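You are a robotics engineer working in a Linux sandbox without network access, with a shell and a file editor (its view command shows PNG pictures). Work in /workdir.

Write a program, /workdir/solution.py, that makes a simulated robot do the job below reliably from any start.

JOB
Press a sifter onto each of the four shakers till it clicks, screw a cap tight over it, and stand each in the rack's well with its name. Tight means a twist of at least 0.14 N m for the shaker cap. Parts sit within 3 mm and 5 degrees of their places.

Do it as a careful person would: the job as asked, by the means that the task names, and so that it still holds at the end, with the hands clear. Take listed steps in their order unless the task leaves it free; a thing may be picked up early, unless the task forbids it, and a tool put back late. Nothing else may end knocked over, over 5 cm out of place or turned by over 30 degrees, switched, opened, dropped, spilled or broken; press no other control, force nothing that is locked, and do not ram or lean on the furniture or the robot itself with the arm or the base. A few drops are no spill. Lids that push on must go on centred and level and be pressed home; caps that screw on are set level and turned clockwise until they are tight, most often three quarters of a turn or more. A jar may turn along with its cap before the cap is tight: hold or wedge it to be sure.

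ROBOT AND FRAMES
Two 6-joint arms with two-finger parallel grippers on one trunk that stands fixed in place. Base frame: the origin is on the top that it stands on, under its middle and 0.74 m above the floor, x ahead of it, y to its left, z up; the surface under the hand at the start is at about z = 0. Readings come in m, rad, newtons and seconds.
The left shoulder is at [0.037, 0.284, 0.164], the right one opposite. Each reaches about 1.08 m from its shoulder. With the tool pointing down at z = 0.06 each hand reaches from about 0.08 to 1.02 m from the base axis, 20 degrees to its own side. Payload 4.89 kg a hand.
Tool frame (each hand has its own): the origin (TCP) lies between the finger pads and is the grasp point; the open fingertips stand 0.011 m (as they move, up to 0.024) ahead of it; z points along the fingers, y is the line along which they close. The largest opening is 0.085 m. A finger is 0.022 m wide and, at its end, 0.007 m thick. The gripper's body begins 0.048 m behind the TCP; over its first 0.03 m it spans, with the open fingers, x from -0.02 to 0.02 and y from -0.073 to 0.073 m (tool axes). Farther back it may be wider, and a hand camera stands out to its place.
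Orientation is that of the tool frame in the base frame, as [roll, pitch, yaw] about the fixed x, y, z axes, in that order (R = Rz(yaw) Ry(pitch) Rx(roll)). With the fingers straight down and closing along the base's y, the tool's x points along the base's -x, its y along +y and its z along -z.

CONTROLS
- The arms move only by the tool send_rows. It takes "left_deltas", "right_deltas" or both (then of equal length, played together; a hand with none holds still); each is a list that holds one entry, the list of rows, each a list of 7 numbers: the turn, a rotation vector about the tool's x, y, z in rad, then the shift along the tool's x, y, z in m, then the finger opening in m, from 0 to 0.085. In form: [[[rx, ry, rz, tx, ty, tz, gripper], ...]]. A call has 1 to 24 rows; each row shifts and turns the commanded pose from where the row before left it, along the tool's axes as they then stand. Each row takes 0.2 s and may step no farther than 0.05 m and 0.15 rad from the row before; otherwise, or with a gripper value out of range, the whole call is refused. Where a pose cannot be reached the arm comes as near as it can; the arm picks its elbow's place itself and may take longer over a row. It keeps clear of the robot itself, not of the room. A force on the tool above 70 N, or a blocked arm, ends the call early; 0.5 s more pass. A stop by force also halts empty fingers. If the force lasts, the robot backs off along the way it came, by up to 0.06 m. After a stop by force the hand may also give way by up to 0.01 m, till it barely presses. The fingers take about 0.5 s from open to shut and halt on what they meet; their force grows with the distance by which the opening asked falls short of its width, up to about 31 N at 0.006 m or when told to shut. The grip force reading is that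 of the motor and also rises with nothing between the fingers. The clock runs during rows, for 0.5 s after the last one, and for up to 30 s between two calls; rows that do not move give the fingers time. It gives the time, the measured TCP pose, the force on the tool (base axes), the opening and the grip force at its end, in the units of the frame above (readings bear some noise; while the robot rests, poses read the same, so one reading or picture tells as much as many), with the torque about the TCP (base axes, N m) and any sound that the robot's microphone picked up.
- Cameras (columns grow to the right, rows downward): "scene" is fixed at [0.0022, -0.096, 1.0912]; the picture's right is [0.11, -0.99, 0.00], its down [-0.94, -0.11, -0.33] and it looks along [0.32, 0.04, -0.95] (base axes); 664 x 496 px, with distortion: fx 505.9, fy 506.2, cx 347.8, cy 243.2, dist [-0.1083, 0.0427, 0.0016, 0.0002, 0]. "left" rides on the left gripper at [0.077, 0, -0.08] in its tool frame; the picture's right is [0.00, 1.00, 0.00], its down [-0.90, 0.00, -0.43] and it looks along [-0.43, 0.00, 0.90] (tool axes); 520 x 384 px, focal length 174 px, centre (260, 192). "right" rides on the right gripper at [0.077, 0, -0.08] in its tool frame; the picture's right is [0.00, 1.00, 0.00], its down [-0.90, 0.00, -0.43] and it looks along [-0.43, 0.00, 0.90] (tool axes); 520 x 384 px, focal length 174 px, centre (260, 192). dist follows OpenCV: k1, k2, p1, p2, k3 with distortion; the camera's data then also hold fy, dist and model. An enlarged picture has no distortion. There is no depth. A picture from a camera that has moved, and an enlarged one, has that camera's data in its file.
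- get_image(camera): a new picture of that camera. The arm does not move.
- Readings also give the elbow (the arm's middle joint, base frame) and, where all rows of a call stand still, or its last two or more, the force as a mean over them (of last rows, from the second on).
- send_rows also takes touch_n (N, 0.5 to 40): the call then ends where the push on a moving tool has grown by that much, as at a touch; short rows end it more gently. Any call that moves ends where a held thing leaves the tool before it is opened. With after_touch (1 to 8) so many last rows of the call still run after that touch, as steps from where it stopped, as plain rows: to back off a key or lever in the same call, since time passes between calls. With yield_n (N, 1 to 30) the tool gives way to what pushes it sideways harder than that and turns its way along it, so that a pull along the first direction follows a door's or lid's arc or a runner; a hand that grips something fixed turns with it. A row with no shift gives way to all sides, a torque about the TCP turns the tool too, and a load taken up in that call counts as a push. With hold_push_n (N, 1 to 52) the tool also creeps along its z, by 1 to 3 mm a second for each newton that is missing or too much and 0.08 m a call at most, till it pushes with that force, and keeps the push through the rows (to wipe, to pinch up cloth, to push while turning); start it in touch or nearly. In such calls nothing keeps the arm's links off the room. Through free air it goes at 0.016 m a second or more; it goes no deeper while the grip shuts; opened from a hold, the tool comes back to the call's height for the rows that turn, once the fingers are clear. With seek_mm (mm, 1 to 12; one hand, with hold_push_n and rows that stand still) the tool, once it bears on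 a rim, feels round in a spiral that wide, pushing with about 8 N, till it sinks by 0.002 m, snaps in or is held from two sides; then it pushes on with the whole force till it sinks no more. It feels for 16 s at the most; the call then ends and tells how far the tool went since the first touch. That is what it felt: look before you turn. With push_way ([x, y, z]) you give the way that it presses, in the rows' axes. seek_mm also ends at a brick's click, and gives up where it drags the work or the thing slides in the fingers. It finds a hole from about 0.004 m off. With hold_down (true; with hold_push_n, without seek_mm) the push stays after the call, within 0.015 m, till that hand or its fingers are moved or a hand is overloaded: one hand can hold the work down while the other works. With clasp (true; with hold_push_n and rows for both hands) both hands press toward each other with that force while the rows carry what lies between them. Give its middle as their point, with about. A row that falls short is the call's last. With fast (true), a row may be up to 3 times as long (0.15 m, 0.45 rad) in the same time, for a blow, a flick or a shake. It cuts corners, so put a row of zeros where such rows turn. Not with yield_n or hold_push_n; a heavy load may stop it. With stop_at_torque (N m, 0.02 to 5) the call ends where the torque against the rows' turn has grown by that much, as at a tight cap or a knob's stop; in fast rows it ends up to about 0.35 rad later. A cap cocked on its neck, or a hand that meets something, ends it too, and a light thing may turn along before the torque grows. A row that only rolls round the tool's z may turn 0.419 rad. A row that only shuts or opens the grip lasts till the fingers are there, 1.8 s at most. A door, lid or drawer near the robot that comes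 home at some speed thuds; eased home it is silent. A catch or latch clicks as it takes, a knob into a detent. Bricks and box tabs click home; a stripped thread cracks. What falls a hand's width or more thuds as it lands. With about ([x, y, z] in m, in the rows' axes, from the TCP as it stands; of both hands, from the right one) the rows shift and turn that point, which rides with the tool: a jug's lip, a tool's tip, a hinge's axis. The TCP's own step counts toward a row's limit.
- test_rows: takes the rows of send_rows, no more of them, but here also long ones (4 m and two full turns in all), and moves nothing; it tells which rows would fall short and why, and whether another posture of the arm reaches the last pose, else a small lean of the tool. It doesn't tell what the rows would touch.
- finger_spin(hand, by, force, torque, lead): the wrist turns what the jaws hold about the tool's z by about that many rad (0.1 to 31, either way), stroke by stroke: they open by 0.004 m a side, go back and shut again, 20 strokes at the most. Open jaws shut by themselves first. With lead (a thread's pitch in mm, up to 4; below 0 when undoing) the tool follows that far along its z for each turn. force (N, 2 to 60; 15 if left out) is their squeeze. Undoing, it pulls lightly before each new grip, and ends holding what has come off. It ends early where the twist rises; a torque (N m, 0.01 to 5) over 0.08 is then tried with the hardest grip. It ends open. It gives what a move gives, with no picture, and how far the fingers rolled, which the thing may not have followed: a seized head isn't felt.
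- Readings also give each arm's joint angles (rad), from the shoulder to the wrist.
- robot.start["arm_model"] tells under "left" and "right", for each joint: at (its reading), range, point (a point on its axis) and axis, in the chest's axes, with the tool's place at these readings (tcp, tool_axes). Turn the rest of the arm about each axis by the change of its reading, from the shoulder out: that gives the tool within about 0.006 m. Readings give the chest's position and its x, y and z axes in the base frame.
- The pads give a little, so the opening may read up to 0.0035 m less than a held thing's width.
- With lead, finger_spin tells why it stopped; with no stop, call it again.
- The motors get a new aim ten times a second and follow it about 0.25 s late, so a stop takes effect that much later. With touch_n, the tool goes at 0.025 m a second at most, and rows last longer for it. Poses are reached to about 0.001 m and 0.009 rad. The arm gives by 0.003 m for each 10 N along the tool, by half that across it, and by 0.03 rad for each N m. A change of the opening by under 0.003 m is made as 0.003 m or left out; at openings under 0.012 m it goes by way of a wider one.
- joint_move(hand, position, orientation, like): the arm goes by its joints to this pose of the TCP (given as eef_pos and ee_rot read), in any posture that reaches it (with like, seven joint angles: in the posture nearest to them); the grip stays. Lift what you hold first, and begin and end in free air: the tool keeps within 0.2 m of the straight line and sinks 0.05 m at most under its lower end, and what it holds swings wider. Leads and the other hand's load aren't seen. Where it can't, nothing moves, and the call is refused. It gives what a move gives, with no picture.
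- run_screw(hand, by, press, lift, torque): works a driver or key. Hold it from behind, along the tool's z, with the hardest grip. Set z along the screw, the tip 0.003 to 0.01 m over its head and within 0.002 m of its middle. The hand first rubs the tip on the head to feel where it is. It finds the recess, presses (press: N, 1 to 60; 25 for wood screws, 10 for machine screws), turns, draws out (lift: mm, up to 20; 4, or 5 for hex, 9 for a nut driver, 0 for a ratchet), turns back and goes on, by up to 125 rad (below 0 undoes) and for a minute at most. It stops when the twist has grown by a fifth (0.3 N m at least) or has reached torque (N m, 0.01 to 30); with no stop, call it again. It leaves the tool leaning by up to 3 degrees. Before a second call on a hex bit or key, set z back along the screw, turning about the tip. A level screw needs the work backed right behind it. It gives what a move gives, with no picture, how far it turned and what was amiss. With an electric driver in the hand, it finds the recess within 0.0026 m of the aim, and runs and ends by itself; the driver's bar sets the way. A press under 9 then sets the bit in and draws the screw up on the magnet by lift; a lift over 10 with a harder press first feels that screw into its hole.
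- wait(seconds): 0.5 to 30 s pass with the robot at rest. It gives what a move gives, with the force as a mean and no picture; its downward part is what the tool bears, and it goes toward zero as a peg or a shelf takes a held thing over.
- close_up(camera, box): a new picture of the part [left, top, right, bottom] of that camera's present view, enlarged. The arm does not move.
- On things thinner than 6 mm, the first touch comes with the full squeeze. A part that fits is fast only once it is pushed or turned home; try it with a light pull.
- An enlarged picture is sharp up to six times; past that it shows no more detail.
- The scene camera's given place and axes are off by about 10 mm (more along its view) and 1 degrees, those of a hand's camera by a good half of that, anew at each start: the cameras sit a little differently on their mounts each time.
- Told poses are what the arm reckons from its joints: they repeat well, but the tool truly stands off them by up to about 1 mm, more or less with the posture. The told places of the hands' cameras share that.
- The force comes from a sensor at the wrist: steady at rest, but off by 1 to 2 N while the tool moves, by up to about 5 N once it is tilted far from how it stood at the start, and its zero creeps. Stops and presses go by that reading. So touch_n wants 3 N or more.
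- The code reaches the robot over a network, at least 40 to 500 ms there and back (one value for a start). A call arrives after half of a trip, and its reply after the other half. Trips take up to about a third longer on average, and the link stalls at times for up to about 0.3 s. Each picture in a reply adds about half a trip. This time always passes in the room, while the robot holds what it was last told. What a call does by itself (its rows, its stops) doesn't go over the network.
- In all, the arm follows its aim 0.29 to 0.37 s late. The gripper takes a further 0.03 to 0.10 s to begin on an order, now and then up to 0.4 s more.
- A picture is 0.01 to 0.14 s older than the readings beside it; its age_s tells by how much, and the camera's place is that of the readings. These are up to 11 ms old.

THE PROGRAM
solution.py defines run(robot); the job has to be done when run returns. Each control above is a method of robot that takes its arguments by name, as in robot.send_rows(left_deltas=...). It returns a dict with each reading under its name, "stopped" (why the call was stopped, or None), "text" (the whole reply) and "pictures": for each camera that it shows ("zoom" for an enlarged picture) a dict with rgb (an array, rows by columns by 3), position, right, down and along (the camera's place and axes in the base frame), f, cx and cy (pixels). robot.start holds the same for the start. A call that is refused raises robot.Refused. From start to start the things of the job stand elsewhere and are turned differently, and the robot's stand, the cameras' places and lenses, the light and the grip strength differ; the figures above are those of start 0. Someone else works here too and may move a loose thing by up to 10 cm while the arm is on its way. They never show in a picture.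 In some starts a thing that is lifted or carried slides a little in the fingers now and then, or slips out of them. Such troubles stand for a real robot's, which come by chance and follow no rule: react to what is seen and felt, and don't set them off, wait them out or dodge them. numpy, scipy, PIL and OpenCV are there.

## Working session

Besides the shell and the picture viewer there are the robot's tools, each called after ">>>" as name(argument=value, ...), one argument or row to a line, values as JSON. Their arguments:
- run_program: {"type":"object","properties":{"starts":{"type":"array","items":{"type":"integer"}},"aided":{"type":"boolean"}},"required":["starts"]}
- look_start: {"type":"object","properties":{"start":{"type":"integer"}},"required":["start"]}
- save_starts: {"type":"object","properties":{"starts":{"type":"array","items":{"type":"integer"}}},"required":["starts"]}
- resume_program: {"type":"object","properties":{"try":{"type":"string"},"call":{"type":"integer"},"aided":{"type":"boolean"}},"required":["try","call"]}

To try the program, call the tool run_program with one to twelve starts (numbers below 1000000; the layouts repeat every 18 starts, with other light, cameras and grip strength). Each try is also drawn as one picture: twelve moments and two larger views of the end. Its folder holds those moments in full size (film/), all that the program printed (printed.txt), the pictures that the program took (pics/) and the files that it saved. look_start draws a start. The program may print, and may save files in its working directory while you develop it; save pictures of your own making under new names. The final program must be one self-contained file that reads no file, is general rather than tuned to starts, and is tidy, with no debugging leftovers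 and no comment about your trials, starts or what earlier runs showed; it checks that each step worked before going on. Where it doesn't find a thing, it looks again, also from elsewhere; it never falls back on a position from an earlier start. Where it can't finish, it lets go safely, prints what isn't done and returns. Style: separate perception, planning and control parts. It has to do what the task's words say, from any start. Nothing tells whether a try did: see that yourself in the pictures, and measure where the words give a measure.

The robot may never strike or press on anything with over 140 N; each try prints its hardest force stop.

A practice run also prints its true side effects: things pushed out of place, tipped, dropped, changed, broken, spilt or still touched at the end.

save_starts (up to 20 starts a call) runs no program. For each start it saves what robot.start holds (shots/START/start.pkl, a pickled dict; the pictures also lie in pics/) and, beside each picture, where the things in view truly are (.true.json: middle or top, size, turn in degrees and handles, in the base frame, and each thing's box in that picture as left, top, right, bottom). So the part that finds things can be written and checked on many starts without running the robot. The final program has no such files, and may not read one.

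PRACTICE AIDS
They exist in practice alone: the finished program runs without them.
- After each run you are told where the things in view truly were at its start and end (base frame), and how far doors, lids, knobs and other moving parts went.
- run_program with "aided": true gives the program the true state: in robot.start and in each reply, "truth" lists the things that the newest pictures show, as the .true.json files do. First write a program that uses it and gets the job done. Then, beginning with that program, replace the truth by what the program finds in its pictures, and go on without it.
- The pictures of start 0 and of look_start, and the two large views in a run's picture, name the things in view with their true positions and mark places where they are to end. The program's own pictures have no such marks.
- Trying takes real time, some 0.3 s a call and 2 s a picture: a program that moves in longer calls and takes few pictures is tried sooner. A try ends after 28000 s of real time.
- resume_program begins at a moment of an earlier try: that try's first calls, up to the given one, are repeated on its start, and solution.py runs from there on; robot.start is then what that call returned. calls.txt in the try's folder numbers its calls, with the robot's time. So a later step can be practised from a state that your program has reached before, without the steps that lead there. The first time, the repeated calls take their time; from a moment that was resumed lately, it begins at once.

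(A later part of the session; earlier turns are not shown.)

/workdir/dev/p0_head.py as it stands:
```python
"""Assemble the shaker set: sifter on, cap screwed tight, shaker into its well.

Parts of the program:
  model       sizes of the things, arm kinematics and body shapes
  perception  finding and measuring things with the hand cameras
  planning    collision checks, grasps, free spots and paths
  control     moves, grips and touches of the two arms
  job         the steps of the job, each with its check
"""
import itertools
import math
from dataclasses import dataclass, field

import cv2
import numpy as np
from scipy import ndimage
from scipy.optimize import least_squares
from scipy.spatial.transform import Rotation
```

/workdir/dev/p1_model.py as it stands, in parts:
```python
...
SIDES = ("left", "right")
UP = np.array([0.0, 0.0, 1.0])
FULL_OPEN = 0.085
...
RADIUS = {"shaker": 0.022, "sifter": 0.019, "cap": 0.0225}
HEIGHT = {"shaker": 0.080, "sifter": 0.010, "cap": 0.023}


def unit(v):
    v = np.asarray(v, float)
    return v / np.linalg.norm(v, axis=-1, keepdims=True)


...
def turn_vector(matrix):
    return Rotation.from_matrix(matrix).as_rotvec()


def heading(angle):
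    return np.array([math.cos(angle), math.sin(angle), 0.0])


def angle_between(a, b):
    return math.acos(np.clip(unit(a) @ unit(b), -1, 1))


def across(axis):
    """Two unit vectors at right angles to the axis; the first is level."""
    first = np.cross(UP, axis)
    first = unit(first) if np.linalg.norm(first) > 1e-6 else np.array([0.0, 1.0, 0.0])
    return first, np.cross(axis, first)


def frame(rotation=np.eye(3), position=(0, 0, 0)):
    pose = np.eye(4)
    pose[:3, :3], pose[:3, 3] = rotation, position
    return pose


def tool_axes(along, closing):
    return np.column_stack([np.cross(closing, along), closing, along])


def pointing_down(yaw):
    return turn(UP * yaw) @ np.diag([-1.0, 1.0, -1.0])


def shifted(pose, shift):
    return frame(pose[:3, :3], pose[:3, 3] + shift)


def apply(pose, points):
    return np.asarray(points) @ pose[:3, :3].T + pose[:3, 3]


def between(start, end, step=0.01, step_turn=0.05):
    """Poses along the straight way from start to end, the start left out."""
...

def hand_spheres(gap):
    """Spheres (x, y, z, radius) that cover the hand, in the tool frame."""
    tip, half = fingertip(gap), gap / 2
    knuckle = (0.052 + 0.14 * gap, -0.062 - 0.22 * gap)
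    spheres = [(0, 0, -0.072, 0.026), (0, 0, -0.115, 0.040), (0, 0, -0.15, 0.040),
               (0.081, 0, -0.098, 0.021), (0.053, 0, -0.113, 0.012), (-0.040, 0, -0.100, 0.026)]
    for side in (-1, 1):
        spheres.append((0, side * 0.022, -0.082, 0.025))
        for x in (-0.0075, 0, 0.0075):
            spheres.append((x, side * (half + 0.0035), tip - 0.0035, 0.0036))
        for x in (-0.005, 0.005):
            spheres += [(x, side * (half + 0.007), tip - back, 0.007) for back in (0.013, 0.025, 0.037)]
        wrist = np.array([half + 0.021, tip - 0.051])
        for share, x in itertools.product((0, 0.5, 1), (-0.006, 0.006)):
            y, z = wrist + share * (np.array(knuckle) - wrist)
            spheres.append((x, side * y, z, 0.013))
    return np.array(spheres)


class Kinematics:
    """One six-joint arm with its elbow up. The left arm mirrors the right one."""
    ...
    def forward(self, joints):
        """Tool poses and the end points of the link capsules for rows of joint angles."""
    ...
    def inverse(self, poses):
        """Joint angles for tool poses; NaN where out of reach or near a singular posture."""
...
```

View /workdir/view/a.png

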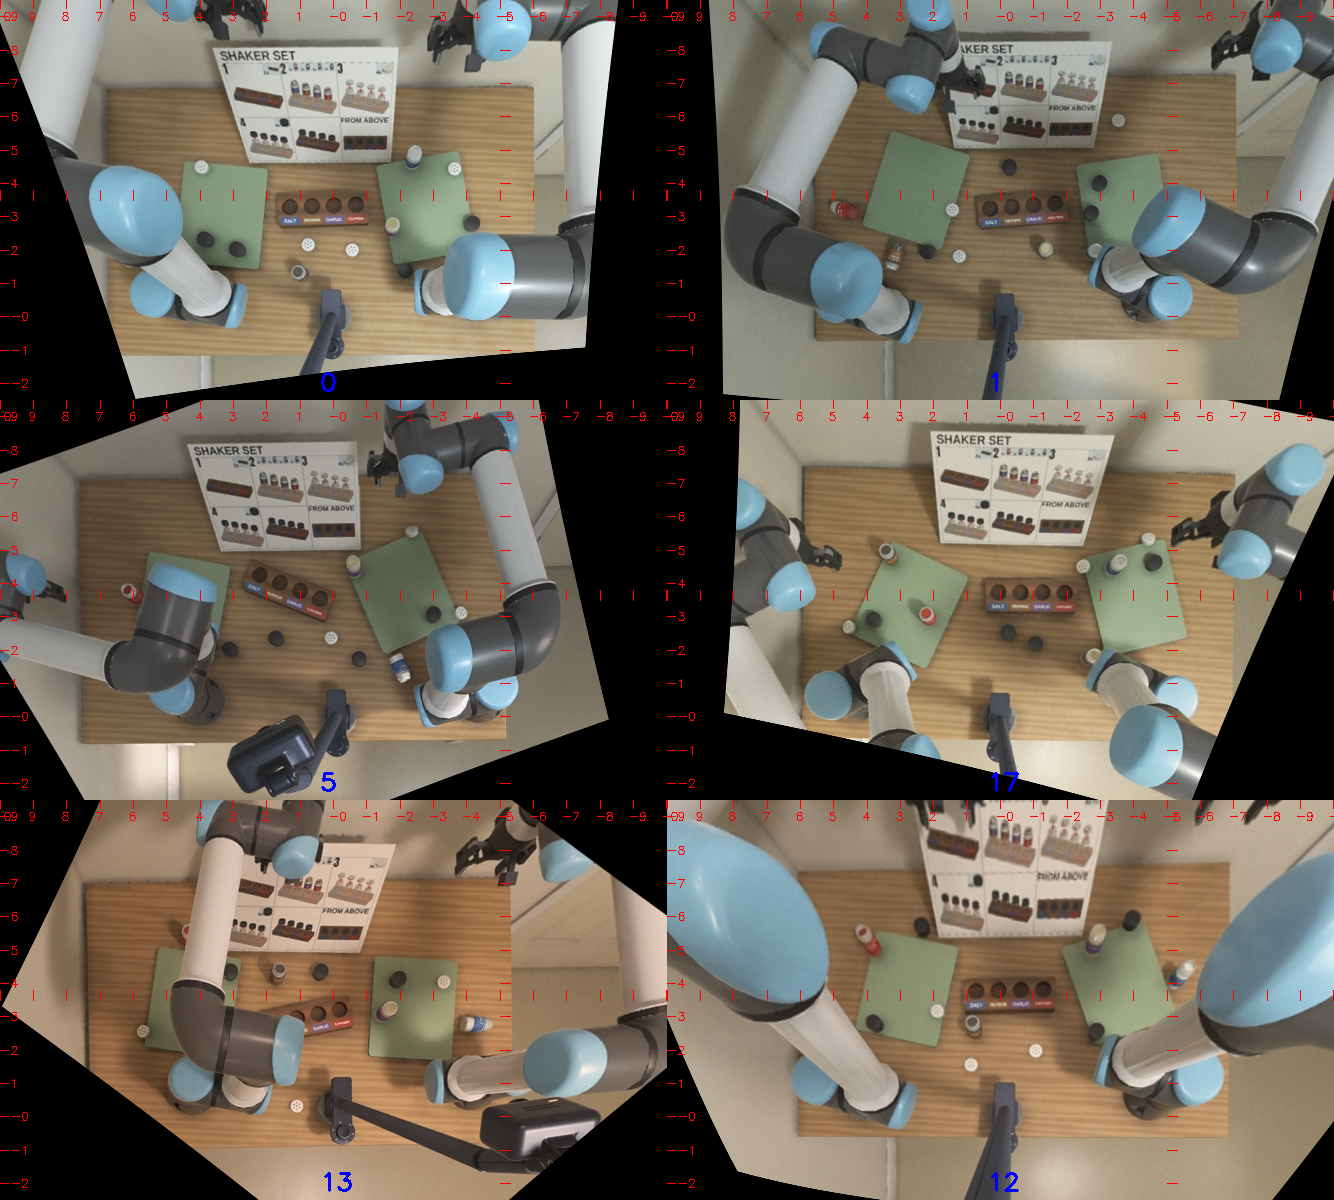

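```bash
cd /workdir
python3 - <<'EOF'
s=open('dev/p0_head.py').read()
s=s.replace("from scipy.optimize import least_squares\n","from scipy.optimize import least_squares\nfrom scipy.sparse.csgraph import dijkstra\n")
open('dev/p0_head.py','w').write(s)
s=open('dev/p1_model.py').read()
s=s.replace('''def hand_spheres(gap):''','''@dataclass(eq=False)
class Part:
    """A shaker, sifter or cap: a cylinder whose axis points from foot to top."""

    kind: str
    centre: np.ndarray
    axis: np.ndarray
    name: str = ""
    fitted: list = field(default_factory=list)

    @property
    def radius(self):
        return RADIUS["cap" if "cap" in self.fitted else self.kind]

    @property
    def height(self):
        return HEIGHT[self.kind]

    @property
    def foot(self):
        return self.centre - self.axis * self.height / 2

    @property
    def top(self):
        return self.foot + self.axis * (self.height + sum(RISE[kind] for kind in self.fitted))

    @property
    def tilt(self):
        return angle_between(self.axis, UP)

    @property
    def label(self):
        return f"{self.name} {self.kind}".strip()

    def moved(self, pose):
        return Part(self.kind, apply(pose, self.centre), pose[:3, :3] @ self.axis, self.name, self.fitted)

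    def spheres(self):
        """Spheres that roughly fill the part: rings at its two ends and a core."""
        ball = min(0.007, self.height / 2)
        first, second = across(self.axis)
        ring = np.array([math.cos(a) * first + math.sin(a) * second for a in np.arange(8) * math.pi / 4])
        levels = np.linspace(self.foot + ball * self.axis, self.top - ball * self.axis,
                             4 if self.kind == "shaker" else 2)
        centres = (levels[:, None] + (self.radius - ball) * ring).reshape(-1, 3)
        return np.column_stack([centres, np.full(len(centres), ball)])


@dataclass(eq=False)
class Box:
    pose: np.ndarray
    half: np.ndarray

    def distance(self, points):
        over = np.abs((points - self.pose[:3, 3]) @ self.pose[:3, :3]) - self.half
        return np.linalg.norm(np.maximum(over, 0), axis=-1) + np.minimum(over.max(-1), 0)


@dataclass
class World:
    """What is known of the table. Walls stand at its far and left edges."""

    parts: list = field(default_factory=list)
    boards: list = field(default_factory=list)
    leaflet: list = field(default_factory=list)
    rack: Box = None
    far: float = 0.67
    left: float = 0.55
    right: float = -0.5


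def hand_spheres(gap):''')
s=s.replace('''"cap": 0.023}
''','''"cap": 0.023}
RISE = {"sifter": 0.002, "cap": 0.003}
''')
open('dev/p1_model.py','w').write(s)
EOF
cat > dev/p3_plan.py <<'EOF'

# ============================================================================
# Planning
# ============================================================================

SKYLINE = 0.105
SELF_MARGIN = 0.036
HANDS_MARGIN = 0.02
POLE = np.array([[[0, 0, 0.0], [0, 0, 0.035]], [[-0.09, 0, 0.092], [0.062, 0, 0.092]],
                 [[0, 0, 0.1], [-0.19, 0, 1.05]]])
POLE_RADII = np.array([0.052, 0.028, 0.02])
LINK_SAMPLES = [(link, share) for link, count in ((2, 3), (3, 7), (4, 3), (5, 9), (6, 3), (7, 3), (8, 3))
                for share in np.linspace(0, 1, count)]


def segment_distance(points, ends):
    """Distances from points (n, p, 3) to segments (n or 1, s, 2, 3), as (n, p, s)."""
    start, span = ends[:, None, :, 0], ends[:, None, :, 1] - ends[:, None, :, 0]
    offset = points[:, :, None] - start
    share = np.clip(np.sum(offset * span, -1) / np.sum(span * span, -1), 0, 1)
    return np.linalg.norm(offset - share[..., None] * span, axis=-1)


def part_distance(points, part):
    offset = points - (part.foot + part.top) / 2
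    along = offset @ part.axis
    radial = np.linalg.norm(offset - along[..., None] * part.axis, axis=-1) - part.radius
    axial = np.abs(along) - np.linalg.norm(part.top - part.foot) / 2
    return np.hypot(np.maximum(radial, 0), np.maximum(axial, 0)) + np.minimum(np.maximum(radial, axial), 0)


def carried(poses, spheres):
    return np.einsum("nij,pj->npi", poses[:, :3, :3], spheres[:, :3]) + poses[:, None, :3, 3]


@dataclass
class Stance:
    """An arm as the planner sees it; held is a part in the tool frame."""

    side: str
    joints: np.ndarray
    gap: float
    held: Part = None


class Planner:
    def __init__(self, kinematics, world):
        self.kinematics, self.world = kinematics, world

    def room(self, arm, joints, other=None, ignore=(), floor=0.0):
        """Room to spare, beyond the margins, for each row of joint angles of one arm."""
        joints = np.atleast_2d(joints)
        result = np.full(len(joints), -1.0)
        valid = np.flatnonzero(~np.isnan(joints[:, 0]))
        for chunk in np.array_split(valid, 1 + len(valid) // 400):
            if len(chunk):
                result[chunk] = self._room(arm, joints[chunk], other, ignore, floor)
        return result

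    def _room(self, arm, joints, other, ignore, floor):
        world, radii = self.world, Kinematics.LINK_RADII
        poses, links = self.kinematics[arm.side].forward(joints)
        hand = hand_spheres(arm.gap)
        load = arm.held.spheres() if arm.held else np.empty((0, 4))
        link, share = (np.array(column) for column in zip(*LINK_SAMPLES))
        limb = links[:, link, 0] + share[:, None] * (links[:, link, 1] - links[:, link, 0])
        points = np.concatenate([carried(poses, hand), limb, carried(poses, load)], 1)
        size = np.concatenate([hand[:, 3], radii[link], load[:, 3]])
        is_hand = np.arange(len(size)) < len(hand)
        is_load = np.arange(len(size)) >= len(size) - len(load)
        is_limb = ~is_hand & ~is_load
        fine = size < 0.01
        moving = np.concatenate([np.ones(len(hand), bool), link >= 5, np.ones(len(load), bool)])
        margin = np.where(fine, 0.003, np.where(is_limb, 0.018, 0.007))
        ground = np.where(fine, 0.0, margin) - 0.003 * is_load

        rooms = [points[:, moving, 2] - floor - (size + ground)[moving],
                 world.far - points[..., 0] - size - margin, world.left - points[..., 1] - size - margin]
        rooms += [board.distance(points) - size - ground for board in world.boards]
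        for box in world.leaflet:
            rooms.append(box.distance(points) - size - margin - 0.005)
        if world.rack and world.rack not in ignore:
            rooms.append(world.rack.distance(points) - size - margin)
        if floor < SKYLINE:
            rooms += [part_distance(points, part) - size - margin for part in world.parts if part not in ignore]

        guard = size + np.where(is_load, 0.012, SELF_MARGIN)
        rooms.append((segment_distance(points, POLE[None]) - POLE_RADII).min(-1) - guard)
        own = segment_distance(points, links[:, :6]) - radii[:6]
        wrist = np.concatenate([np.zeros(len(hand), bool), link >= 6, np.zeros(len(load), bool)])
        rooms.append((own[:, :, :4].min(-1) - guard)[:, wrist | ~is_limb])
        rooms.append((own[:, :, 4:].min(-1) - size - 0.02)[:, ~is_limb])
        if other:
            pose, its_links = self.kinematics[other.side].forward(other.joints)
            rooms.append((segment_distance(points, its_links) - radii).min(-1) - guard)
            its_hand = hand_spheres(other.gap)
            apart = np.linalg.norm(points[:, :, None] - carried(pose, its_hand)[:, None], axis=-1) - its_hand[:, 3]
            rooms.append((apart.min(-1) - size - np.where(is_limb, SELF_MARGIN, HANDS_MARGIN))[:, ~is_load])
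        return np.min([room.min(1) for room in rooms], axis=0)

    def solve(self, side, poses):
        return self.kinematics[side].inverse(poses)

    def line_room(self, arm, start, end, **checks):
        """Least room along a straight move of the tool."""
        joints = self.solve(arm.side, np.concatenate([start[None], between(start, end)]))
        if np.isnan(joints).any() or np.abs(np.diff(joints, axis=0)).max() > 0.4:
            return -1.0
        return self.room(arm, joints, **checks).min()

    def entry(self, arm, pose, other=None):
        """The pose above the skyline from which the tool goes straight to this one."""
        for way in (-pose[:3, 2], unit(UP - pose[:3, 2]), UP):
            if way[2] < 0.3:
                continue
            poses = np.array([shifted(pose, way * back) for back in np.arange(0.02, 0.26, 0.01)])
            free = self.room(arm, self.solve(arm.side, poses), other, floor=SKYLINE) > 0.008
            if free.any():
                yield poses[free.argmax()]

    def route(self, arm, goal, other, floor=SKYLINE):
        """Tool poses along a free way from the arm's joints to the goal's, or None."""
        kinematics = self.kinematics[arm.side]
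        ends = np.array([arm.joints, goal])
        least = min(0.0, self.room(arm, ends, other, floor=floor).min() - 0.002)
        nodes = ends
        for attempt in range(2):
            if attempt:
                vias = self._vias(arm.side, ends)
                nodes = np.vstack([ends, vias[self.room(arm, vias, other, floor=floor) > 0.01]])
            lengths = np.linalg.norm((nodes[:, None] - nodes) * [1, 1, 0.7, 0.3, 0.3, 0.1], axis=-1) + 0.05
            checked = {}
            while len(checked) < 150:
                cost, previous = dijkstra(lengths, indices=1, return_predecessors=True)
                if not np.isfinite(cost[0]):
                    break
                chain = [0]
                while chain[-1] != 1:
                    chain.append(previous[chain[-1]])
                edges = list(zip(chain, chain[1:]))
                for a, b in edges:
                    if (a, b) not in checked:
                        count = 2 + int(np.abs((nodes[a] - nodes[b]) * [40, 40, 30, 15, 15, 10]).max())
                        checked[a, b] = np.linspace(nodes[a], nodes[b], count)
                        if self.room(arm, checked[a, b], other, floor=floor).min() < least:
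                            lengths[a, b] = lengths[b, a] = 0
                            break
                else:
                    return kinematics.forward(np.vstack([checked[edge] for edge in edges]))[0]
        return None

    def _vias(self, side, ends):
        """Postures to pass through: the wrist set as on the direct way, at other reaches and heights."""
        kinematics, vias = self.kinematics[side], []
        for share, swing in ((0, 0), (0.5, 0), (1, 0), (0, 0.4), (1, 0.4), (0, -0.4), (1, -0.4)):
            joints = ends[0] + share * (ends[1] - ends[0]) + [swing, 0, 0, 0, 0, 0]
            pose = kinematics.forward(joints)[0][0]
            outward = heading(joints[0]) * kinematics.mirror
            reach = (pose[:3, 3] - kinematics.base) @ outward
            for out, height in itertools.product((reach, 0.25, 0.33, 0.42), (pose[2, 3], 0.2, 0.28, 0.36, 0.44)):
                vias.append(shifted(pose, outward * (out - reach) + UP * (height - pose[2, 3])))
        return np.unique(self.solve(side, np.array(vias)).round(3), axis=0)

EOF
cat > dev/p4_control.py <<'EOF'

# ============================================================================
# Control
# ============================================================================


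class Trouble(Exception):
    """A step did not work out; the job looks again and retries."""


class Arm:
    """One arm: its last readings and its moves."""

    def __init__(self, link, side):
        self.link, self.side = link, side
        self.opening = FULL_OPEN
        self.held = None

    def reading(self, name):
        return np.array(self.link.last[f"{self.side}_{name}"], float)

    @property
    def pose(self):
        return frame(Rotation.from_euler("xyz", self.reading("ee_rot")).as_matrix(), self.reading("eef_pos"))

    @property
    def joints(self):
        return np.delete(self.reading("joint angles"), 2)

    @property
    def gap(self):
        return float(self.reading("finger_gap"))

    @property
    def stance(self):
        return Stance(self.side, self.joints, self.gap, self.held)

    def rows_through(self, poses, step):
        """Rows from the present pose through the given ones, each as long as the limits allow."""
        rows, last = [], self.pose
        for index, pose in enumerate(poses):
            if index + 1 < len(poses):
                leap = np.linalg.inv(last) @ poses[index + 1]
                ease = min(1.0, 0.5 + 0.25 * len(rows))
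                if (np.linalg.norm(leap[:3, 3]) < step * ease
                        and np.linalg.norm(turn_vector(leap[:3, :3])) < 0.145 * ease):
                    continue
            for stop in between(last, pose, min(0.049, 1.1 * step), 0.148):
                change = np.linalg.inv(last) @ stop
                rows.append([*turn_vector(change[:3, :3]), *change[:3, 3], self.opening])
                last = stop
        return rows

    def send(self, rows, **options):
        for first in range(0, len(rows), 24):
            batch = [[float(value) for value in row] for row in rows[first:first + 24]]
            reply = self.link.call("send_rows", **{f"{self.side}_deltas": [batch]}, **options)
            if reply["stopped"]:
                break
        return reply

    def rest(self, count, **options):
        return self.send([[0, 0, 0, 0, 0, 0, self.opening]] * count, **options)

    def miss(self, target):
        pose = self.pose
        return np.linalg.norm(pose[:3, 3] - target[:3, 3]), np.linalg.norm(turn_vector(pose[:3, :3].T @ target[:3, :3]))

    def follow(self, poses, step=0.045):
        reply = self.send(self.rows_through(poses, step))
        distance, angle = self.miss(poses[-1])
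        if reply["stopped"] or distance > 0.012 or angle > 0.05:
            raise Trouble(f"the {self.side} arm did not arrive ({reply['stopped'] or 'fell short'})")

    def line(self, target, step=0.03):
        self.follow(between(self.pose, target, 0.005, 0.03), step)

    def settle(self, target, tolerance=0.0004):
        """Go straight to a pose and take out what error remains."""
        for _ in range(4):
            distance, angle = self.miss(target)
            if distance < tolerance and angle < 0.008:
                break
            self.line(target)

    def touch(self, target, force=4.0):
        """Go slowly toward a pose; True if something was met on the way."""
        return bool(self.send(self.rows_through(between(self.pose, target, 0.002), 0.005), touch_n=force)["stopped"])

    def grip(self, opening):
        if opening != self.opening:
            self.opening = opening
            self.rest(1)


class Link:
    """The line to the robot: keeps the last readings and what was heard."""

    def __init__(self, robot):
        self.robot, self.last, self.sounds = robot, robot.start, []

    def call(self, control, **arguments):
        reply = getattr(self.robot, control)(**arguments)
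        if "left_eef_pos" in reply:
            self.last = reply
        self.sounds += [line for line in reply["text"].splitlines() if line.startswith("heard")]
        return reply

EOF
cat > dev/t_hold.py <<'EOF'
import pickle,time
exec(''.join(open(f'dev/{n}.py').read() for n in ('p0_head','p1_model','p3_plan')))
st=pickle.load(open('shots/8/start.pkl','rb'))
K={s:Kinematics(s,st['arm_model'][s],np.array(st['chest position'])) for s in SIDES}
W=World(far=0.73,left=0.66); W.leaflet=[Box(frame(position=(0.6,0.02,0.13)),np.array([.09,.21,.135]))]
P=Planner(K,W)
for under in (1,-1):
  for tilt in (90,80,70,60):
    best=[]
    for z in np.arange(0.03,0.3,0.01):
        for x,y in ((0.3,0),(0.3,-0.1),(0.3,0.1),(0.22,0),(0.38,0)):
            hs=np.radians(np.arange(-180,180,10))
            poses=np.array([frame(tool_axes(math.sin(math.radians(tilt))*heading(h)-math.cos(math.radians(tilt))*UP,under*heading(h+math.pi/2)),(x,y,z)) for h in hs])
            q=P.solve('left',poses)
            r=P.room(Stance('left',None,0.07),q,floor=0.1)
            for i in np.flatnonzero(r>0):
                wq=P.solve('right',np.array([frame(pointing_down(a),(x,y,z+0.062)) for a in np.radians(np.arange(-180,180,15))]))
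                wr=P.room(Stance('right',None,0.055),wq,Stance('left',q[i],0.044),floor=0.1)
                best.append((int((wr>0).sum()),x,y,int(np.degrees(hs[i])),q[i].round(2),'camz',poses[i][2,0].round(1)))
        if best: break
    print(under,tilt,round(z,2),len(best),max(best,key=lambda b:b[0]) if best else None)
EOF
python3 dev/t_hold.py
```

```text
1 90 0.28 23 (23, 0.3, 0, -80, array([ 0.22,  0.35,  2.57,  4.49,  0.39, -0.  ]), 'camz', np.float64(-1.0))
1 80 0.2 27 (17, 0.3, 0, -119, array([ 0.21,  0.12,  2.17,  1.24,  0.36, -2.65]), 'camz', np.float64(-1.0))
1 70 0.18 59 (2, 0.3, 0, -119, array([ 0.24,  0.06,  2.25,  1.65,  0.45, -2.28]), 'camz', np.float64(-0.9))
1 60 0.15 108 (0, 0.3, 0, -130, array([ 0.31,  0.14,  2.16,  1.71,  0.64, -2.26]), 'camz', np.float64(-0.9))
-1 90 0.18 14 (17, 0.3, 0, -119, array([0.2 , 0.31, 2.09, 0.83, 0.32, 0.  ]), 'camz', np.float64(1.0))
-1 80 0.16 24 (11, 0.3, 0.1, -130, array([0.01, 0.22, 2.15, 1.07, 0.71, 0.21]), 'camz', np.float64(1.0))
-1 70 0.14 42 (0, 0.3, 0, -119, array([0.24, 0.15, 2.29, 1.78, 0.45, 0.86]), 'camz', np.float64(0.9))
-1 60 0.12 71 (0, 0.3, 0, -130, array([0.31, 0.2 , 2.19, 1.8 , 0.64, 0.88]), 'camz', np.float64(0.9))
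```

```bash
cd /workdir && cat > dev/exp_common.py <<'EOF'
def show(a,o,tag=''):
    P=a.pose
    extra=[l for l in o['text'].split('\n') if not any(l.startswith(k) for k in ('left_','chest','right_','right joints','left joints','time_s'))]
    print(f"{tag} t{o['time_s']} p{P[:3,3].round(4)} q6 {a.joints[5]:.2f} F{o.get(a.side+'_mean force',o[a.side+'_ft_force'])} Tz {o[a.side+'_wrist_torque'][2]} gap {a.gap} gf {o[a.side+'_gripper_force']}", ' | '.join(extra)[:330])
def truth(robot,near,cam='scene'):
    o=robot.get_image(camera=cam)
    print('      T',[(t['name'],t['centre'],t['yaw'],t['tilt']) for t in o['truth'] if np.hypot(t['centre'][0]-near[0],t['centre'][1]-near[1])<0.04])
def setup(robot):
    link=Link(robot); st=robot.start
    K={s:Kinematics(s,st['arm_model'][s],np.array(st['chest position'])) for s in SIDES}
    W=World(far=0.73,left=0.66)
    return link,Arm(link,'left'),Arm(link,'right'),Planner(K,W)
def D(x,y,z,yaw=0): return frame(pointing_down(yaw),(x,y,z))
EOF
cat dev/p0_head.py dev/p1_model.py dev/p3_plan.py dev/p4_control.py dev/exp_common.py > solution.py; cat >> solution.py <<'EOF'
def run(robot):
    link,L,R,P=setup(robot)
    S=(0.398,-0.313)
    L.line(shifted(L.pose,[0,0,0.06])); L.line(D(0.4,0.35,0.33),0.045)
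    R.line(D(0.333,-0.396,0.2),0.045); R.grip(0.06); R.line(D(0.333,-0.396,0.05)); R.settle(D(0.333,-0.396,0.0345)); R.grip(0)
    R.line(D(0.333,-0.396,0.13)); R.line(D(*S,0.13)); R.settle(D(*S,0.118)); R.touch(D(*S,0.10)); show(R,link.last,'touch')
    for i in range(4):
        o=R.send([[0,0,0,0,0,0.002,0]]); show(R,o,'push')
    R.grip(0.065); R.line(D(*S,0.14)); truth(robot,S,'right')
    C=(0.379,-0.208)
    R.line(D(*C,0.14)); R.line(D(*C,0.06)); R.settle(D(*C,0.036)); R.grip(0); show(R,link.last,'cap')
    R.line(D(*C,0.14)); R.line(D(*S,0.14)); 
    yaw=2.6
    R.line(D(*S,0.14,1.3)); R.line(D(*S,0.14,yaw)); R.settle(D(*S,0.123,yaw))
    robot.close_up(camera='right',box=[195,170,325,266])
    R.touch(D(*S,0.09,yaw)); show(R,link.last,'touch'); truth(robot,S,'right')
    for i in range(8):
        o=R.send([[0,0,0.2,0,0,0,0]]*3,hold_push_n=8); show(R,o,'turn'); truth(robot,S,'right')
EOF
```

```text
(no output)
```

>>> run_program(
  starts=[8],
  aided=true,
)

```text
start 8: the program ran to its end; ended at 62 s after 53 calls; force stops 0; side effects: shaker salt cap is still touched; picture: runs/007_start8/film.png
truly, at the start (base frame, m): shaker rack middle [0.374, 0.048, 0.014], turned -84.0 degrees; salt shaker middle [0.398, -0.313, 0.05], turned -15.0 degrees; pepper shaker middle [0.434, 0.331, 0.05], turned 16.0 degrees; garlic shaker middle [0.163, -0.19, 0.05], turned -150.0 degrees; cayenne shaker middle [0.183, 0.258, 0.05], turned 77.0 degrees; sifter middle [0.269, -0.416, 0.015], turned 20.0 degrees; shaker cap middle [0.379, -0.208, 0.022], turned 4.0 degrees; sifter middle [0.225, 0.099, 0.005], turned 66.0 degrees; shaker cap middle [0.22, 0.473, 0.022], turned -19.0 degrees; sifter middle [0.333, -0.396, 0.015], turned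 -158.0 degrees; shaker cap middle [0.262, 0.004, 0.012], turned 19.0 degrees; sifter middle [0.511, 0.423, 0.012], turned -157.0 degrees; shaker cap middle [0.385, 0.461, 0.022], turned -46.0 degrees; leaflet middle [0.614, 0.021, 0.133], turned -89.0 degrees; green board middle [0.342, 0.358, 0.005], turned -98.0 degrees; green board middle [0.339, -0.27, 0.005], turned -75.0 degrees
truly, at the end (base frame, m): shaker rack middle [0.374, 0.048, 0.014], turned -84.0 degrees; salt shaker middle [0.399, -0.314, 0.05], turned -32.0 degrees; pepper shaker middle [0.434, 0.331, 0.05], turned 16.0 degrees; garlic shaker middle [0.163, -0.19, 0.05], turned -150.0 degrees; cayenne shaker middle [0.183, 0.258, 0.05], turned 77.0 degrees; sifter middle [0.269, -0.416, 0.015], turned 20.0 degrees; shaker cap middle [0.399, -0.314, 0.088], turned -121.0 degrees; sifter middle [0.225, 0.099, 0.005], turned 66.0 degrees; shaker cap middle [0.22, 0.473, 0.022], turned -19.0 degrees; sifter middle [0.399, -0.314, 0.087], turned -175.0 degrees; shaker cap middle [0.262, 0.004, 0.012], turned 19.0 degrees; sifter middle [0.511, 0.423, 0.012], turned -157.0 degrees; shaker cap middle [0.385, 0.461, 0.022], turned -46.0 degrees; green board middle [0.339, -0.27, 0.005], turned -75.0 degrees; green board middle [0.342, 0.358, 0.005], turned -98.0 degrees; leaflet middle [0.614, 0.021, 0.133], turned -89.0 degrees
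.313, 0.087], -158.0, 0)]
cap t35.7 p[ 0.3784 -0.2084  0.0356] q6 0.23 F[-0.47, 0.67, 0.78] Tz -0.01 gap 0.0445 gf 34.1 
touch t49.9 p[ 0.3977 -0.3129  0.1039] q6 -2.68 F[-0.3, 0.6, 1.4] Tz 0.01 gap 0.0445 gf 33.5 stopped in row 8 (right hand): the force on the tool changed by as much as was asked; the commanded pose now lies on the row's line, as far along as the tool got
      T [('salt shaker', [0.397, -0.312, 0.05], -15.0, 0), ('shaker cap', [0.397, -0.312, 0.09], 154.0, 0), ('sifter', [0.397, -0.312, 0.087], -158.0, 0)]
turn t51.4 p[ 0.3984 -0.3131  0.1036] q6 -2.09 F[-1.6, 0.6, 6.6] Tz 0.03 gap 0.0445 gf 33.3 
      T [('salt shaker', [0.398, -0.312, 0.05], -20.0, 0), ('shaker cap', [0.398, -0.312, 0.09], 120.0, 0), ('sifter', [0.398, -0.312, 0.087], -163.0, 0)]
turn t52.9 p[ 0.3984 -0.3129  0.1033] q6 -1.48 F[0.7, -0.6, 5.2] Tz 0.04 gap 0.0445 gf 33.8 
      T [('salt shaker', [0.399, -0.312, 0.05], -22.0, 0), ('shaker cap', [0.399, -0.312, 0.089], 85.0, 0), ('sifter', [0.399, -0.312, 0.087], -165.0, 0)]
turn t54.4 p[ 0.3988 -0.313   0.103 ] q6 -0.88 F[-0.6, 1.9, 5.2] Tz 0.01 gap 0.0445 gf 33.8 
      T [('salt shaker', [0.4, -0.312, 0.05], -25.0, 0), ('shaker cap', [0.4, -0.312, 0.089], 51.0, 0), ('sifter', [0.4, -0.312, 0.087], -168.0, 0)]
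turn t55.9 p[ 0.3986 -0.3128  0.1028] q6 -0.28 F[0.1, 1.0, 4.4] Tz 0.02 gap 0.0445 gf 34.0 
      T [('salt shaker', [0.4, -0.313, 0.05], -27.0, 0), ('shaker cap', [0.399, -0.313, 0.089], 16.0, 0), ('sifter', [0.4, -0.313, 0.087], -170.0, 0)]
turn t57.5 p[ 0.3986 -0.3128  0.1025] q6 0.32 F[-0.7, 1.5, 7.5] Tz 0.04 gap 0.0445 gf 33.6 
      T [('salt shaker', [0.4, -0.313, 0.05], -29.0, 0), ('shaker cap', [0.399, -0.313, 0.088], -18.0, 0), ('sifter', [0.4, -0.313, 0.087], -171.0, 0)]
turn t59.0 p[ 0.3986 -0.3131  0.1021] q6 0.92 F[0.0, -0.5, 4.7] Tz 0.02 gap 0.0445 gf 34.0 
      T [('salt shaker', [0.399, -0.314, 0.05], -31.0, 0), ('shaker cap', [0.399, -0.314, 0.088], -53.0, 0), ('sifter', [0.399, -0.314, 0.087], -174.0, 0)]
turn t60.5 p[ 0.399  -0.313   0.1018] q6 1.52 F[0.0, -1.2, 8.1] Tz 0.01 gap 0.0445 gf 34.2 
      T [('salt shaker', [0.399, -0.314, 0.05], -31.0, 0), ('shaker cap', [0.399, -0.314, 0.088], -87.0, 0), ('sifter', [0.399, -0.314, 0.087], -174.0, 0)]
turn t62.0 p[ 0.3991 -0.3134  0.1016] q6 2.11 F[1.5, 1.3, 8.3] Tz 0.02 gap 0.0445 gf 33.6 
      T [('salt shaker', [0.399, -0.314, 0.05], -32.0, 0), ('shaker cap', [0.399, -0.314, 0.088], -121.0, 0), ('sifter', [0.399, -0.314, 0.087], -175.0, 0)]
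```

```bash
cd /workdir; cat $(ls -d runs/*/ | tail -1)printed.txt | cut -c1-300
```

```text
touch t20.3 p[ 0.398  -0.3131  0.1087] q6 -0.08 F[-0.3, 0.8, 2.8] Tz 0.0 gap 0.038 gf 33.7 stopped in row 5 (right hand): the force on the tool changed by as much as was asked; the commanded pose now lies on the row's line, as far along as the tool got
push t21.2 p[ 0.3981 -0.3131  0.1084] q6 -0.08 F[-0.8, 0.5, 6.3] Tz 0.01 gap 0.038 gf 34.2 
push t22.1 p[ 0.3983 -0.313   0.1081] q6 -0.08 F[-2.0, 0.7, 11.7] Tz 0.0 gap 0.038 gf 34.1 
push t23.1 p[ 0.3988 -0.3129  0.1077] q6 -0.08 F[-3.0, 0.3, 16.4] Tz 0.01 gap 0.038 gf 34.3 
push t24.0 p[ 0.3986 -0.3127  0.1068] q6 -0.08 F[-3.1, -0.8, 16.6] Tz 0.01 gap 0.038 gf 33.7 heard: snap
      T [('salt shaker', [0.398, -0.313, 0.05], -15.0, 0), ('sifter', [0.398, -0.313, 0.087], -158.0, 0)]
cap t35.7 p[ 0.3784 -0.2084  0.0356] q6 0.23 F[-0.47, 0.67, 0.78] Tz -0.01 gap 0.0445 gf 34.1 
touch t49.9 p[ 0.3977 -0.3129  0.1039] q6 -2.68 F[-0.3, 0.6, 1.4] Tz 0.01 gap 0.0445 gf 33.5 stopped in row 8 (right hand): the force on the tool changed by as much as was asked; the commanded pose now lies on the row's line, as far along as the tool got
      T [('salt shaker', [0.397, -0.312, 0.05], -15.0, 0), ('shaker cap', [0.397, -0.312, 0.09], 154.0, 0), ('sifter', [0.397, -0.312, 0.087], -158.0, 0)]
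turn t51.4 p[ 0.3984 -0.3131  0.1036] q6 -2.09 F[-1.6, 0.6, 6.6] Tz 0.03 gap 0.0445 gf 33.3 
      T [('salt shaker', [0.398, -0.312, 0.05], -20.0, 0), ('shaker cap', [0.398, -0.312, 0.09], 120.0, 0), ('sifter', [0.398, -0.312, 0.087], -163.0, 0)]
turn t52.9 p[ 0.3984 -0.3129  0.1033] q6 -1.48 F[0.7, -0.6, 5.2] Tz 0.04 gap 0.0445 gf 33.8 
      T [('salt shaker', [0.399, -0.312, 0.05], -22.0, 0), ('shaker cap', [0.399, -0.312, 0.089], 85.0, 0), ('sifter', [0.399, -0.312, 0.087], -165.0, 0)]
turn t54.4 p[ 0.3988 -0.313   0.103 ] q6 -0.88 F[-0.6, 1.9, 5.2] Tz 0.01 gap 0.0445 gf 33.8 
      T [('salt shaker', [0.4, -0.312, 0.05], -25.0, 0), ('shaker cap', [0.4, -0.312, 0.089], 51.0, 0), ('sifter', [0.4, -0.312, 0.087], -168.0, 0)]
turn t55.9 p[ 0.3986 -0.3128  0.1028] q6 -0.28 F[0.1, 1.0, 4.4] Tz 0.02 gap 0.0445 gf 34.0 
      T [('salt shaker', [0.4, -0.313, 0.05], -27.0, 0), ('shaker cap', [0.399, -0.313, 0.089], 16.0, 0), ('sifter', [0.4, -0.313, 0.087], -170.0, 0)]
turn t57.5 p[ 0.3986 -0.3128  0.1025] q6 0.32 F[-0.7, 1.5, 7.5] Tz 0.04 gap 0.0445 gf 33.6 
      T [('salt shaker', [0.4, -0.313, 0.05], -29.0, 0), ('shaker cap', [0.399, -0.313, 0.088], -18.0, 0), ('sifter', [0.4, -0.313, 0.087], -171.0, 0)]
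turn t59.0 p[ 0.3986 -0.3131  0.1021] q6 0.92 F[0.0, -0.5, 4.7] Tz 0.02 gap 0.0445 gf 34.0 
      T [('salt shaker', [0.399, -0.314, 0.05], -31.0, 0), ('shaker cap', [0.399, -0.314, 0.088], -53.0, 0), ('sifter', [0.399, -0.314, 0.087], -174.0, 0)]
turn t60.5 p[ 0.399  -0.313   0.1018] q6 1.52 F[0.0, -1.2, 8.1] Tz 0.01 gap 0.0445 gf 34.2 
      T [('salt shaker', [0.399, -0.314, 0.05], -31.0, 0), ('shaker cap', [0.399, -0.314, 0.088], -87.0, 0), ('sifter', [0.399, -0.314, 0.087], -174.0, 0)]
turn t62.0 p[ 0.3991 -0.3134  0.1016] q6 2.11 F[1.5, 1.3, 8.3] Tz 0.02 gap 0.0445 gf 33.6 
      T [('salt shaker', [0.399, -0.314, 0.05], -32.0, 0), ('shaker cap', [0.399, -0.314, 0.088], -121.0, 0), ('sifter', [0.399, -0.314, 0.087], -175.0, 0)]
```

```bash
cd /workdir && python3 - <<'EOF'
import pickle
st=pickle.load(open('shots/8/start.pkl','rb'))
s=open('dev/exp_common.py').read().replace("st['arm_model'][s]","MODEL[s]")
open('dev/exp_common.py','w').write('MODEL='+repr(st['arm_model'])+'\n'+s)
EOF
cat dev/p0_head.py dev/p1_model.py dev/p3_plan.py dev/p4_control.py dev/exp_common.py > solution.py; cat >> solution.py <<'EOF'
def run(robot):
    print(robot.start.keys())
    link,L,R,P=setup(robot)
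    S=(0.399,-0.3134)
    R.opening=0; R.grip(0.06)
    o=R.send([[0,0,-0.4,0,0,0,0.06]]*12); R.settle(D(*S,0.1016,2.6)); R.grip(0)
    for i in range(8):
        o=R.send([[0,0,0.2,0,0,0,0]]*3,hold_push_n=8); show(R,o,'turn'); truth(robot,S,'right')
    z=R.pose[2,3]-0.01
    R.line(shifted(R.pose,[0,0,0.03])); truth(robot,S,'right')
    H=np.array([0.3,0,0.18])
    R.line(shifted(R.pose,[0,0,H[2]-0.025+z-R.pose[2,3]]))
    h=math.radians(-119)
    G=frame(tool_axes(heading(h),-heading(h+math.pi/2)),H-0.006*heading(h))
    G0=shifted(G,-0.07*heading(h)+[0,0,0.02])
    print(P.solve('left',np.array([G,G0])))
    path=P.route(L.stance,P.solve('left',G0)[0],R.stance); L.follow(path)
    qs=P.solve('left',G)[0]
    yaws=np.radians(np.arange(-180,180,15))
    wq=P.solve('right',np.array([D(0.3,0,H[2]-0.025+z,a) for a in yaws]))
    wr=P.room(Stance('right',None,0.055),wq,Stance('left',qs,0.044))
    print([(round(np.degrees(a)),round(q[5],2),round(r,3)) for a,q,r in zip(yaws,wq,wr)])
    Wp=D(0.3,0,H[2]-0.025+z,math.radians(-119))
    R.follow(P.route(R.stance,P.solve('right',Wp)[0],L.stance),0.03); R.settle(Wp)
    L.grip(0.075); L.line(shifted(G,-0.06*heading(h))); robot.get_image(camera='left'); L.settle(G); L.grip(0)
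    show(L,L.rest(3),'L'); show(R,link.last,'R'); robot.get_image(camera='left'); truth(robot,H,'right')
    for sgn in (1,-1):
        print(robot.test_rows(right_deltas=[[[0,0,sgn*0.15,0,0,0,0.0]]*20])['text'])
    for i in range(16):
        o=R.send([[0,0,0.06,0,0,0,0]]); show(R,o,'turn'); print('   L F',o['left_ft_force'],o['left_wrist_torque']); truth(robot,H,'right')
EOF
```

```text
(no output)
```

>>> resume_program(
  try="007_start8",
  call=52,
  aided=true,
)

```text
start 8: the program ran to its end; ended at 127 s after 77 calls; force stops 0; side effects: shaker salt is still touched; shaker salt cap is still touched; picture: runs/008_start8/film.png
truly, at the start (base frame, m): shaker rack middle [0.374, 0.048, 0.014], turned -84.0 degrees; salt shaker middle [0.398, -0.313, 0.05], turned -15.0 degrees; pepper shaker middle [0.434, 0.331, 0.05], turned 16.0 degrees; garlic shaker middle [0.163, -0.19, 0.05], turned -150.0 degrees; cayenne shaker middle [0.183, 0.258, 0.05], turned 77.0 degrees; sifter middle [0.269, -0.416, 0.015], turned 20.0 degrees; shaker cap middle [0.379, -0.208, 0.022], turned 4.0 degrees; sifter middle [0.225, 0.099, 0.005], turned 66.0 degrees; shaker cap middle [0.22, 0.473, 0.022], turned -19.0 degrees; sifter middle [0.333, -0.396, 0.015], turned -158.0 degrees; shaker cap middle [0.262, 0.004, 0.012], turned 19.0 degrees; sifter middle [0.511, 0.423, 0.012], turned -157.0 degrees; shaker cap middle [0.385, 0.461, 0.022], turned -46.0 degrees; leaflet middle [0.614, 0.021, 0.133], turned -89.0 degrees; green board middle [0.342, 0.358, 0.005], turned -98.0 degrees; green board middle [0.339, -0.27, 0.005], turned -75.0 degrees
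truly, at the end (base frame, m): shaker rack middle [0.374, 0.048, 0.014], turned -84.0 degrees; salt shaker middle [0.304, -0.003, 0.195], turned -29.0 degrees; pepper shaker middle [0.434, 0.331, 0.05], turned 16.0 degrees; garlic shaker middle [0.163, -0.19, 0.05], turned -150.0 degrees; cayenne shaker middle [0.183, 0.258, 0.05], turned 77.0 degrees; sifter middle [0.269, -0.416, 0.015], turned 20.0 degrees; shaker cap middle [0.305, -0.004, 0.23], turned -44.0 degrees; sifter middle [0.225, 0.099, 0.005], turned 66.0 degrees; shaker cap middle [0.262, 0.004, 0.012], turned 19.0 degrees; shaker cap middle [0.385, 0.461, 0.022], turned -46.0 degrees; leaflet middle [0.614, 0.021, 0.133], turned -89.0 degrees; green board middle [0.339, -0.27, 0.005], turned -75.0 degrees; green board middle [0.342, 0.358, 0.005], turned -98.0 degrees
r cap', [0.262, 0.004, 0.012], 19.0, 0)]
turn t122.7 p[ 0.3035 -0.0042  0.2439] q6 3.06 F[-8.1, 9.0, -2.6] Tz -0.01 gap 0.0445 gf 33.6 right hand out of reach, approached as far as the arm can: row 1 (row 1: joint 6 at its end (1 is at the shoulder); short by 0.001 m and 0.052 rad)
   L F [8.2, -10.8, 2.1] [0.63, 0.41, -0.14]
      T [('salt shaker', [0.303, -0.002, 0.195], -29.0, 1), ('shaker cap', [0.304, -0.003, 0.23], -43.0, 1), ('sifter', [0.304, -0.003, 0.232], -172.0, 1), ('shaker cap', [0.262, 0.004, 0.012], 19.0, 0)]
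turn t123.8 p[ 0.3042 -0.0048  0.244 ] q6 3.06 F[-9.5, 9.8, -2.9] Tz 0.04 gap 0.0445 gf 33.6 right hand out of reach, approached as far as the arm can: row 1 (row 1: joint 6 at its end (1 is at the shoulder); short by 0.001 m and 0.052 rad)
   L F [9.8, -11.5, 1.7] [0.68, 0.52, -0.17]
      T [('salt shaker', [0.304, -0.003, 0.195], -29.0, 1), ('shaker cap', [0.305, -0.003, 0.23], -43.0, 2), ('sifter', [0.305, -0.003, 0.232], -172.0, 1), ('shaker cap', [0.262, 0.004, 0.012], 19.0, 0)]
turn t124.9 p[ 0.3042 -0.0051  0.2441] q6 3.06 F[-9.8, 11.4, -3.0] Tz 0.05 gap 0.0445 gf 33.4 right hand out of reach, approached as far as the arm can: row 1 (row 1: joint 6 at its end (1 is at the shoulder); short by 0.001 m and 0.052 rad)
   L F [10.2, -13.4, 2.1] [0.75, 0.51, -0.17]
      T [('salt shaker', [0.304, -0.003, 0.195], -29.0, 2), ('shaker cap', [0.305, -0.004, 0.23], -43.0, 2), ('sifter', [0.305, -0.004, 0.232], -172.0, 2), ('shaker cap', [0.262, 0.004, 0.012], 19.0, 0)]
turn t126.0 p[ 0.3046 -0.0052  0.2442] q6 3.06 F[-10.7, 10.8, -2.9] Tz 0.05 gap 0.0445 gf 33.6 right hand out of reach, approached as far as the arm can: row 1 (row 1: joint 6 at its end (1 is at the shoulder); short by 0.001 m and 0.052 rad)
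   L F [10.4, -12.4, 2.1] [0.73, 0.57, -0.14]
      T [('salt shaker', [0.304, -0.003, 0.195], -29.0, 2), ('shaker cap', [0.305, -0.004, 0.23], -44.0, 2), ('sifter', [0.305, -0.004, 0.232], -171.0, 2), ('shaker cap', [0.262, 0.004, 0.012], 19.0, 0)]
turn t127.2 p[ 0.3047 -0.0057  0.2442] q6 3.06 F[-10.5, 11.9, -3.5] Tz 0.05 gap 0.0445 gf 33.5 right hand out of reach, approached as far as the arm can: row 1 (row 1: joint 6 at its end (1 is at the shoulder); short by 0.001 m and 0.052 rad)
   L F [10.5, -13.8, 2.1] [0.73, 0.59, -0.17]
      T [('salt shaker', [0.304, -0.003, 0.195], -29.0, 2), ('shaker cap', [0.305, -0.004, 0.23], -44.0, 2), ('sifter', [0.305, -0.004, 0.232], -171.0, 2), ('shaker cap', [0.262, 0.004, 0.012], 19.0, 0)]
```

```bash
cd /workdir; cat $(ls -d runs/*/ | tail -1)printed.txt | cut -c1-700 | head -30
```

```text
dict_keys(['stopped', 'text', 'time_s', 'left_eef_pos', 'left_ee_rot', 'left_ft_force', 'left_wrist_torque', 'left_finger_gap', 'left_gripper_force', 'left_joint angles', 'left_elbow', 'right_eef_pos', 'right_ee_rot', 'right_ft_force', 'right_wrist_torque', 'right_finger_gap', 'right_gripper_force', 'right_joint angles', 'right_elbow', "right joints allow a turn about the tool's z of", 'chest position', 'chest axes', 'truth', 'pictures', 'arm_model'])
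turn t73.5 p[ 0.3987 -0.3125  0.1016] q6 -2.09 F[-0.6, 2.5, 7.8] Tz 0.02 gap 0.0445 gf 33.7 
      T [('salt shaker', [0.399, -0.313, 0.05], -33.0, 0), ('shaker cap', [0.399, -0.314, 0.087], -156.0, 0), ('sifter', [0.399, -0.314, 0.087], -176.0, 0)]
turn t75.1 p[ 0.399  -0.313   0.1016] q6 -1.49 F[1.5, 2.2, 7.3] Tz 0.02 gap 0.0445 gf 34.0 
      T [('salt shaker', [0.399, -0.314, 0.05], -34.0, 0), ('shaker cap', [0.399, -0.314, 0.087], 170.0, 0), ('sifter', [0.399, -0.314, 0.087], -177.0, 0)]
turn t76.6 p[ 0.3996 -0.3129  0.1012] q6 -0.88 F[1.3, 0.3, 7.4] Tz 0.02 gap 0.0445 gf 33.4 
      T [('salt shaker', [0.399, -0.314, 0.05], -34.0, 0), ('shaker cap', [0.399, -0.314, 0.087], 136.0, 0), ('sifter', [0.399, -0.314, 0.087], -177.0, 0)]
turn t78.3 p[ 0.3994 -0.3134  0.1009] q6 -0.28 F[1.5, -1.5, 7.8] Tz 0.03 gap 0.0445 gf 33.2 
      T [('salt shaker', [0.399, -0.313, 0.05], -34.0, 0), ('shaker cap', [0.399, -0.314, 0.087], 101.0, 0), ('sifter', [0.399, -0.314, 0.087], -177.0, 0)]
turn t79.9 p[ 0.3994 -0.3139  0.1006] q6 0.32 F[1.0, 0.0, 6.1] Tz 0.03 gap 0.0445 gf 33.2 
      T [('salt shaker', [0.399, -0.313, 0.05], -34.0, 0), ('shaker cap', [0.398, -0.313, 0.086], 67.0, 0), ('sifter', [0.398, -0.313, 0.087], -177.0, 0)]
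turn t81.4 p[ 0.3987 -0.3137  0.1003] q6 0.92 F[0.4, -0.2, 6.6] Tz 0.03 gap 0.0445 gf 33.8 
      T [('salt shaker', [0.398, -0.313, 0.05], -36.0, 0), ('shaker cap', [0.398, -0.313, 0.086], 33.0, 0), ('sifter', [0.398, -0.313, 0.087], -178.0, 0)]
turn t83.1 p[ 0.3985 -0.3133  0.1   ] q6 1.52 F[-0.9, 1.2, 6.1] Tz 0.0 gap 0.0445 gf 33.2 
      T [('salt shaker', [0.399, -0.312, 0.05], -37.0, 0), ('shaker cap', [0.398, -0.312, 0.086], -2.0, 0), ('sifter', [0.398, -0.312, 0.087], -179.0, 0)]
turn t84.6 p[ 0.3982 -0.3131  0.0997] q6 2.12 F[-1.8, 0.3, 9.8] Tz 0.04 gap 0.0445 gf 33.9 
      T [('salt shaker', [0.399, -0.312, 0.05], -37.0, 0), ('shaker cap', [0.399, -0.312, 0.085], -36.0, 0), ('sifter', [0.399, -0.312, 0.087], -180.0, 0)]
      T [('salt shaker', [0.399, -0.312, 0.077], -37.0, 0), ('shaker cap', [0.399, -0.312, 0.113], -36.0, 0), ('sifter', [0.399, -0.312, 0.114], -180.0, 0)]
[[1.83194268e-01 3.03691403e-01 2.09924296e+00 8.32138038e-01
  3.22951215e-01 5.80668075e-17]
 [1.96501047e-02 2.75580427e-01 2.06650070e+00 7.71284804e-01
  4.86495378e-01 5.41279681e-17]]
[(-180, np.float64(-2.37), np.float64(0.009)), (-165, np.float64(-2.63), np.float64(0.013)), (-150, np.float64(-2.89), np.float64(0.012)), (-135, np.float64(nan), np.float64(-1.0)), (-120, np.float64(2.87), np.float64(0.013)), (-105, np.float64(2.6), np.float64(0.013)), (-90, np.float64(2.34), np.float64(0.012)), (-75, np.float64(2.08), np.float64(0.013)), (-60, np.float64(1.82), np.float64(0.01)), (-45, np.float64(1.56), np.float64(0.004)), (-30, np.float64(1.29), np.float64(0.004)), (-15, np.float64(1.03), np.float64(0.004)), (0, np.float64(0.77), np.float64(0.009)), (15, np.float64(0.51), np.float64(0.013)), (30, np.float64(0.25), np.float64(0.012)), (45, np.float64(-0.01), np.float64(0.0
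L t108.9 p[0.3029 0.0062 0.1804] q6 -0.01 F[-0.87, -0.89, 0.79] Tz -0.28 gap 0.0435 gf 33.0 
R t108.9 p[ 0.3001 -0.0005  0.2439] q6 2.85 F[2.12, -1.49, -1.1] Tz -0.01 gap 0.0445 gf 33.8 
      T [('salt shaker', [0.301, 0.001, 0.194], -29.0, 0), ('shaker cap', [0.301, 0.001, 0.23], -29.0, 0), ('sifter', [0.301, 0.001, 0.231], -172.0, 0), ('shaker cap', [0.262, 0.004, 0.012], 19.0, 0)]
right hand would fall short: row 2, 3, 4, 5, 6, 7, 8, 9, 10, 11, 12, 13, 14, 15, 16, 17, 18, 19, 20 (row 2: joint 6 at its end (1 is at the shoulder); short by 0.001 m and 0.087 rad; another posture of the arm reaches the last pose)
every row is in reach
turn t110.5 p[ 0.3001 -0.0006  0.244 ] q6 2.91 F[0.7, -0.8, -2.7] Tz 0.03 gap 0.0445 gf 33.4 
   L F [-0.1, -2.0, 1.6] [0.08, -0.12, -0.33]
```

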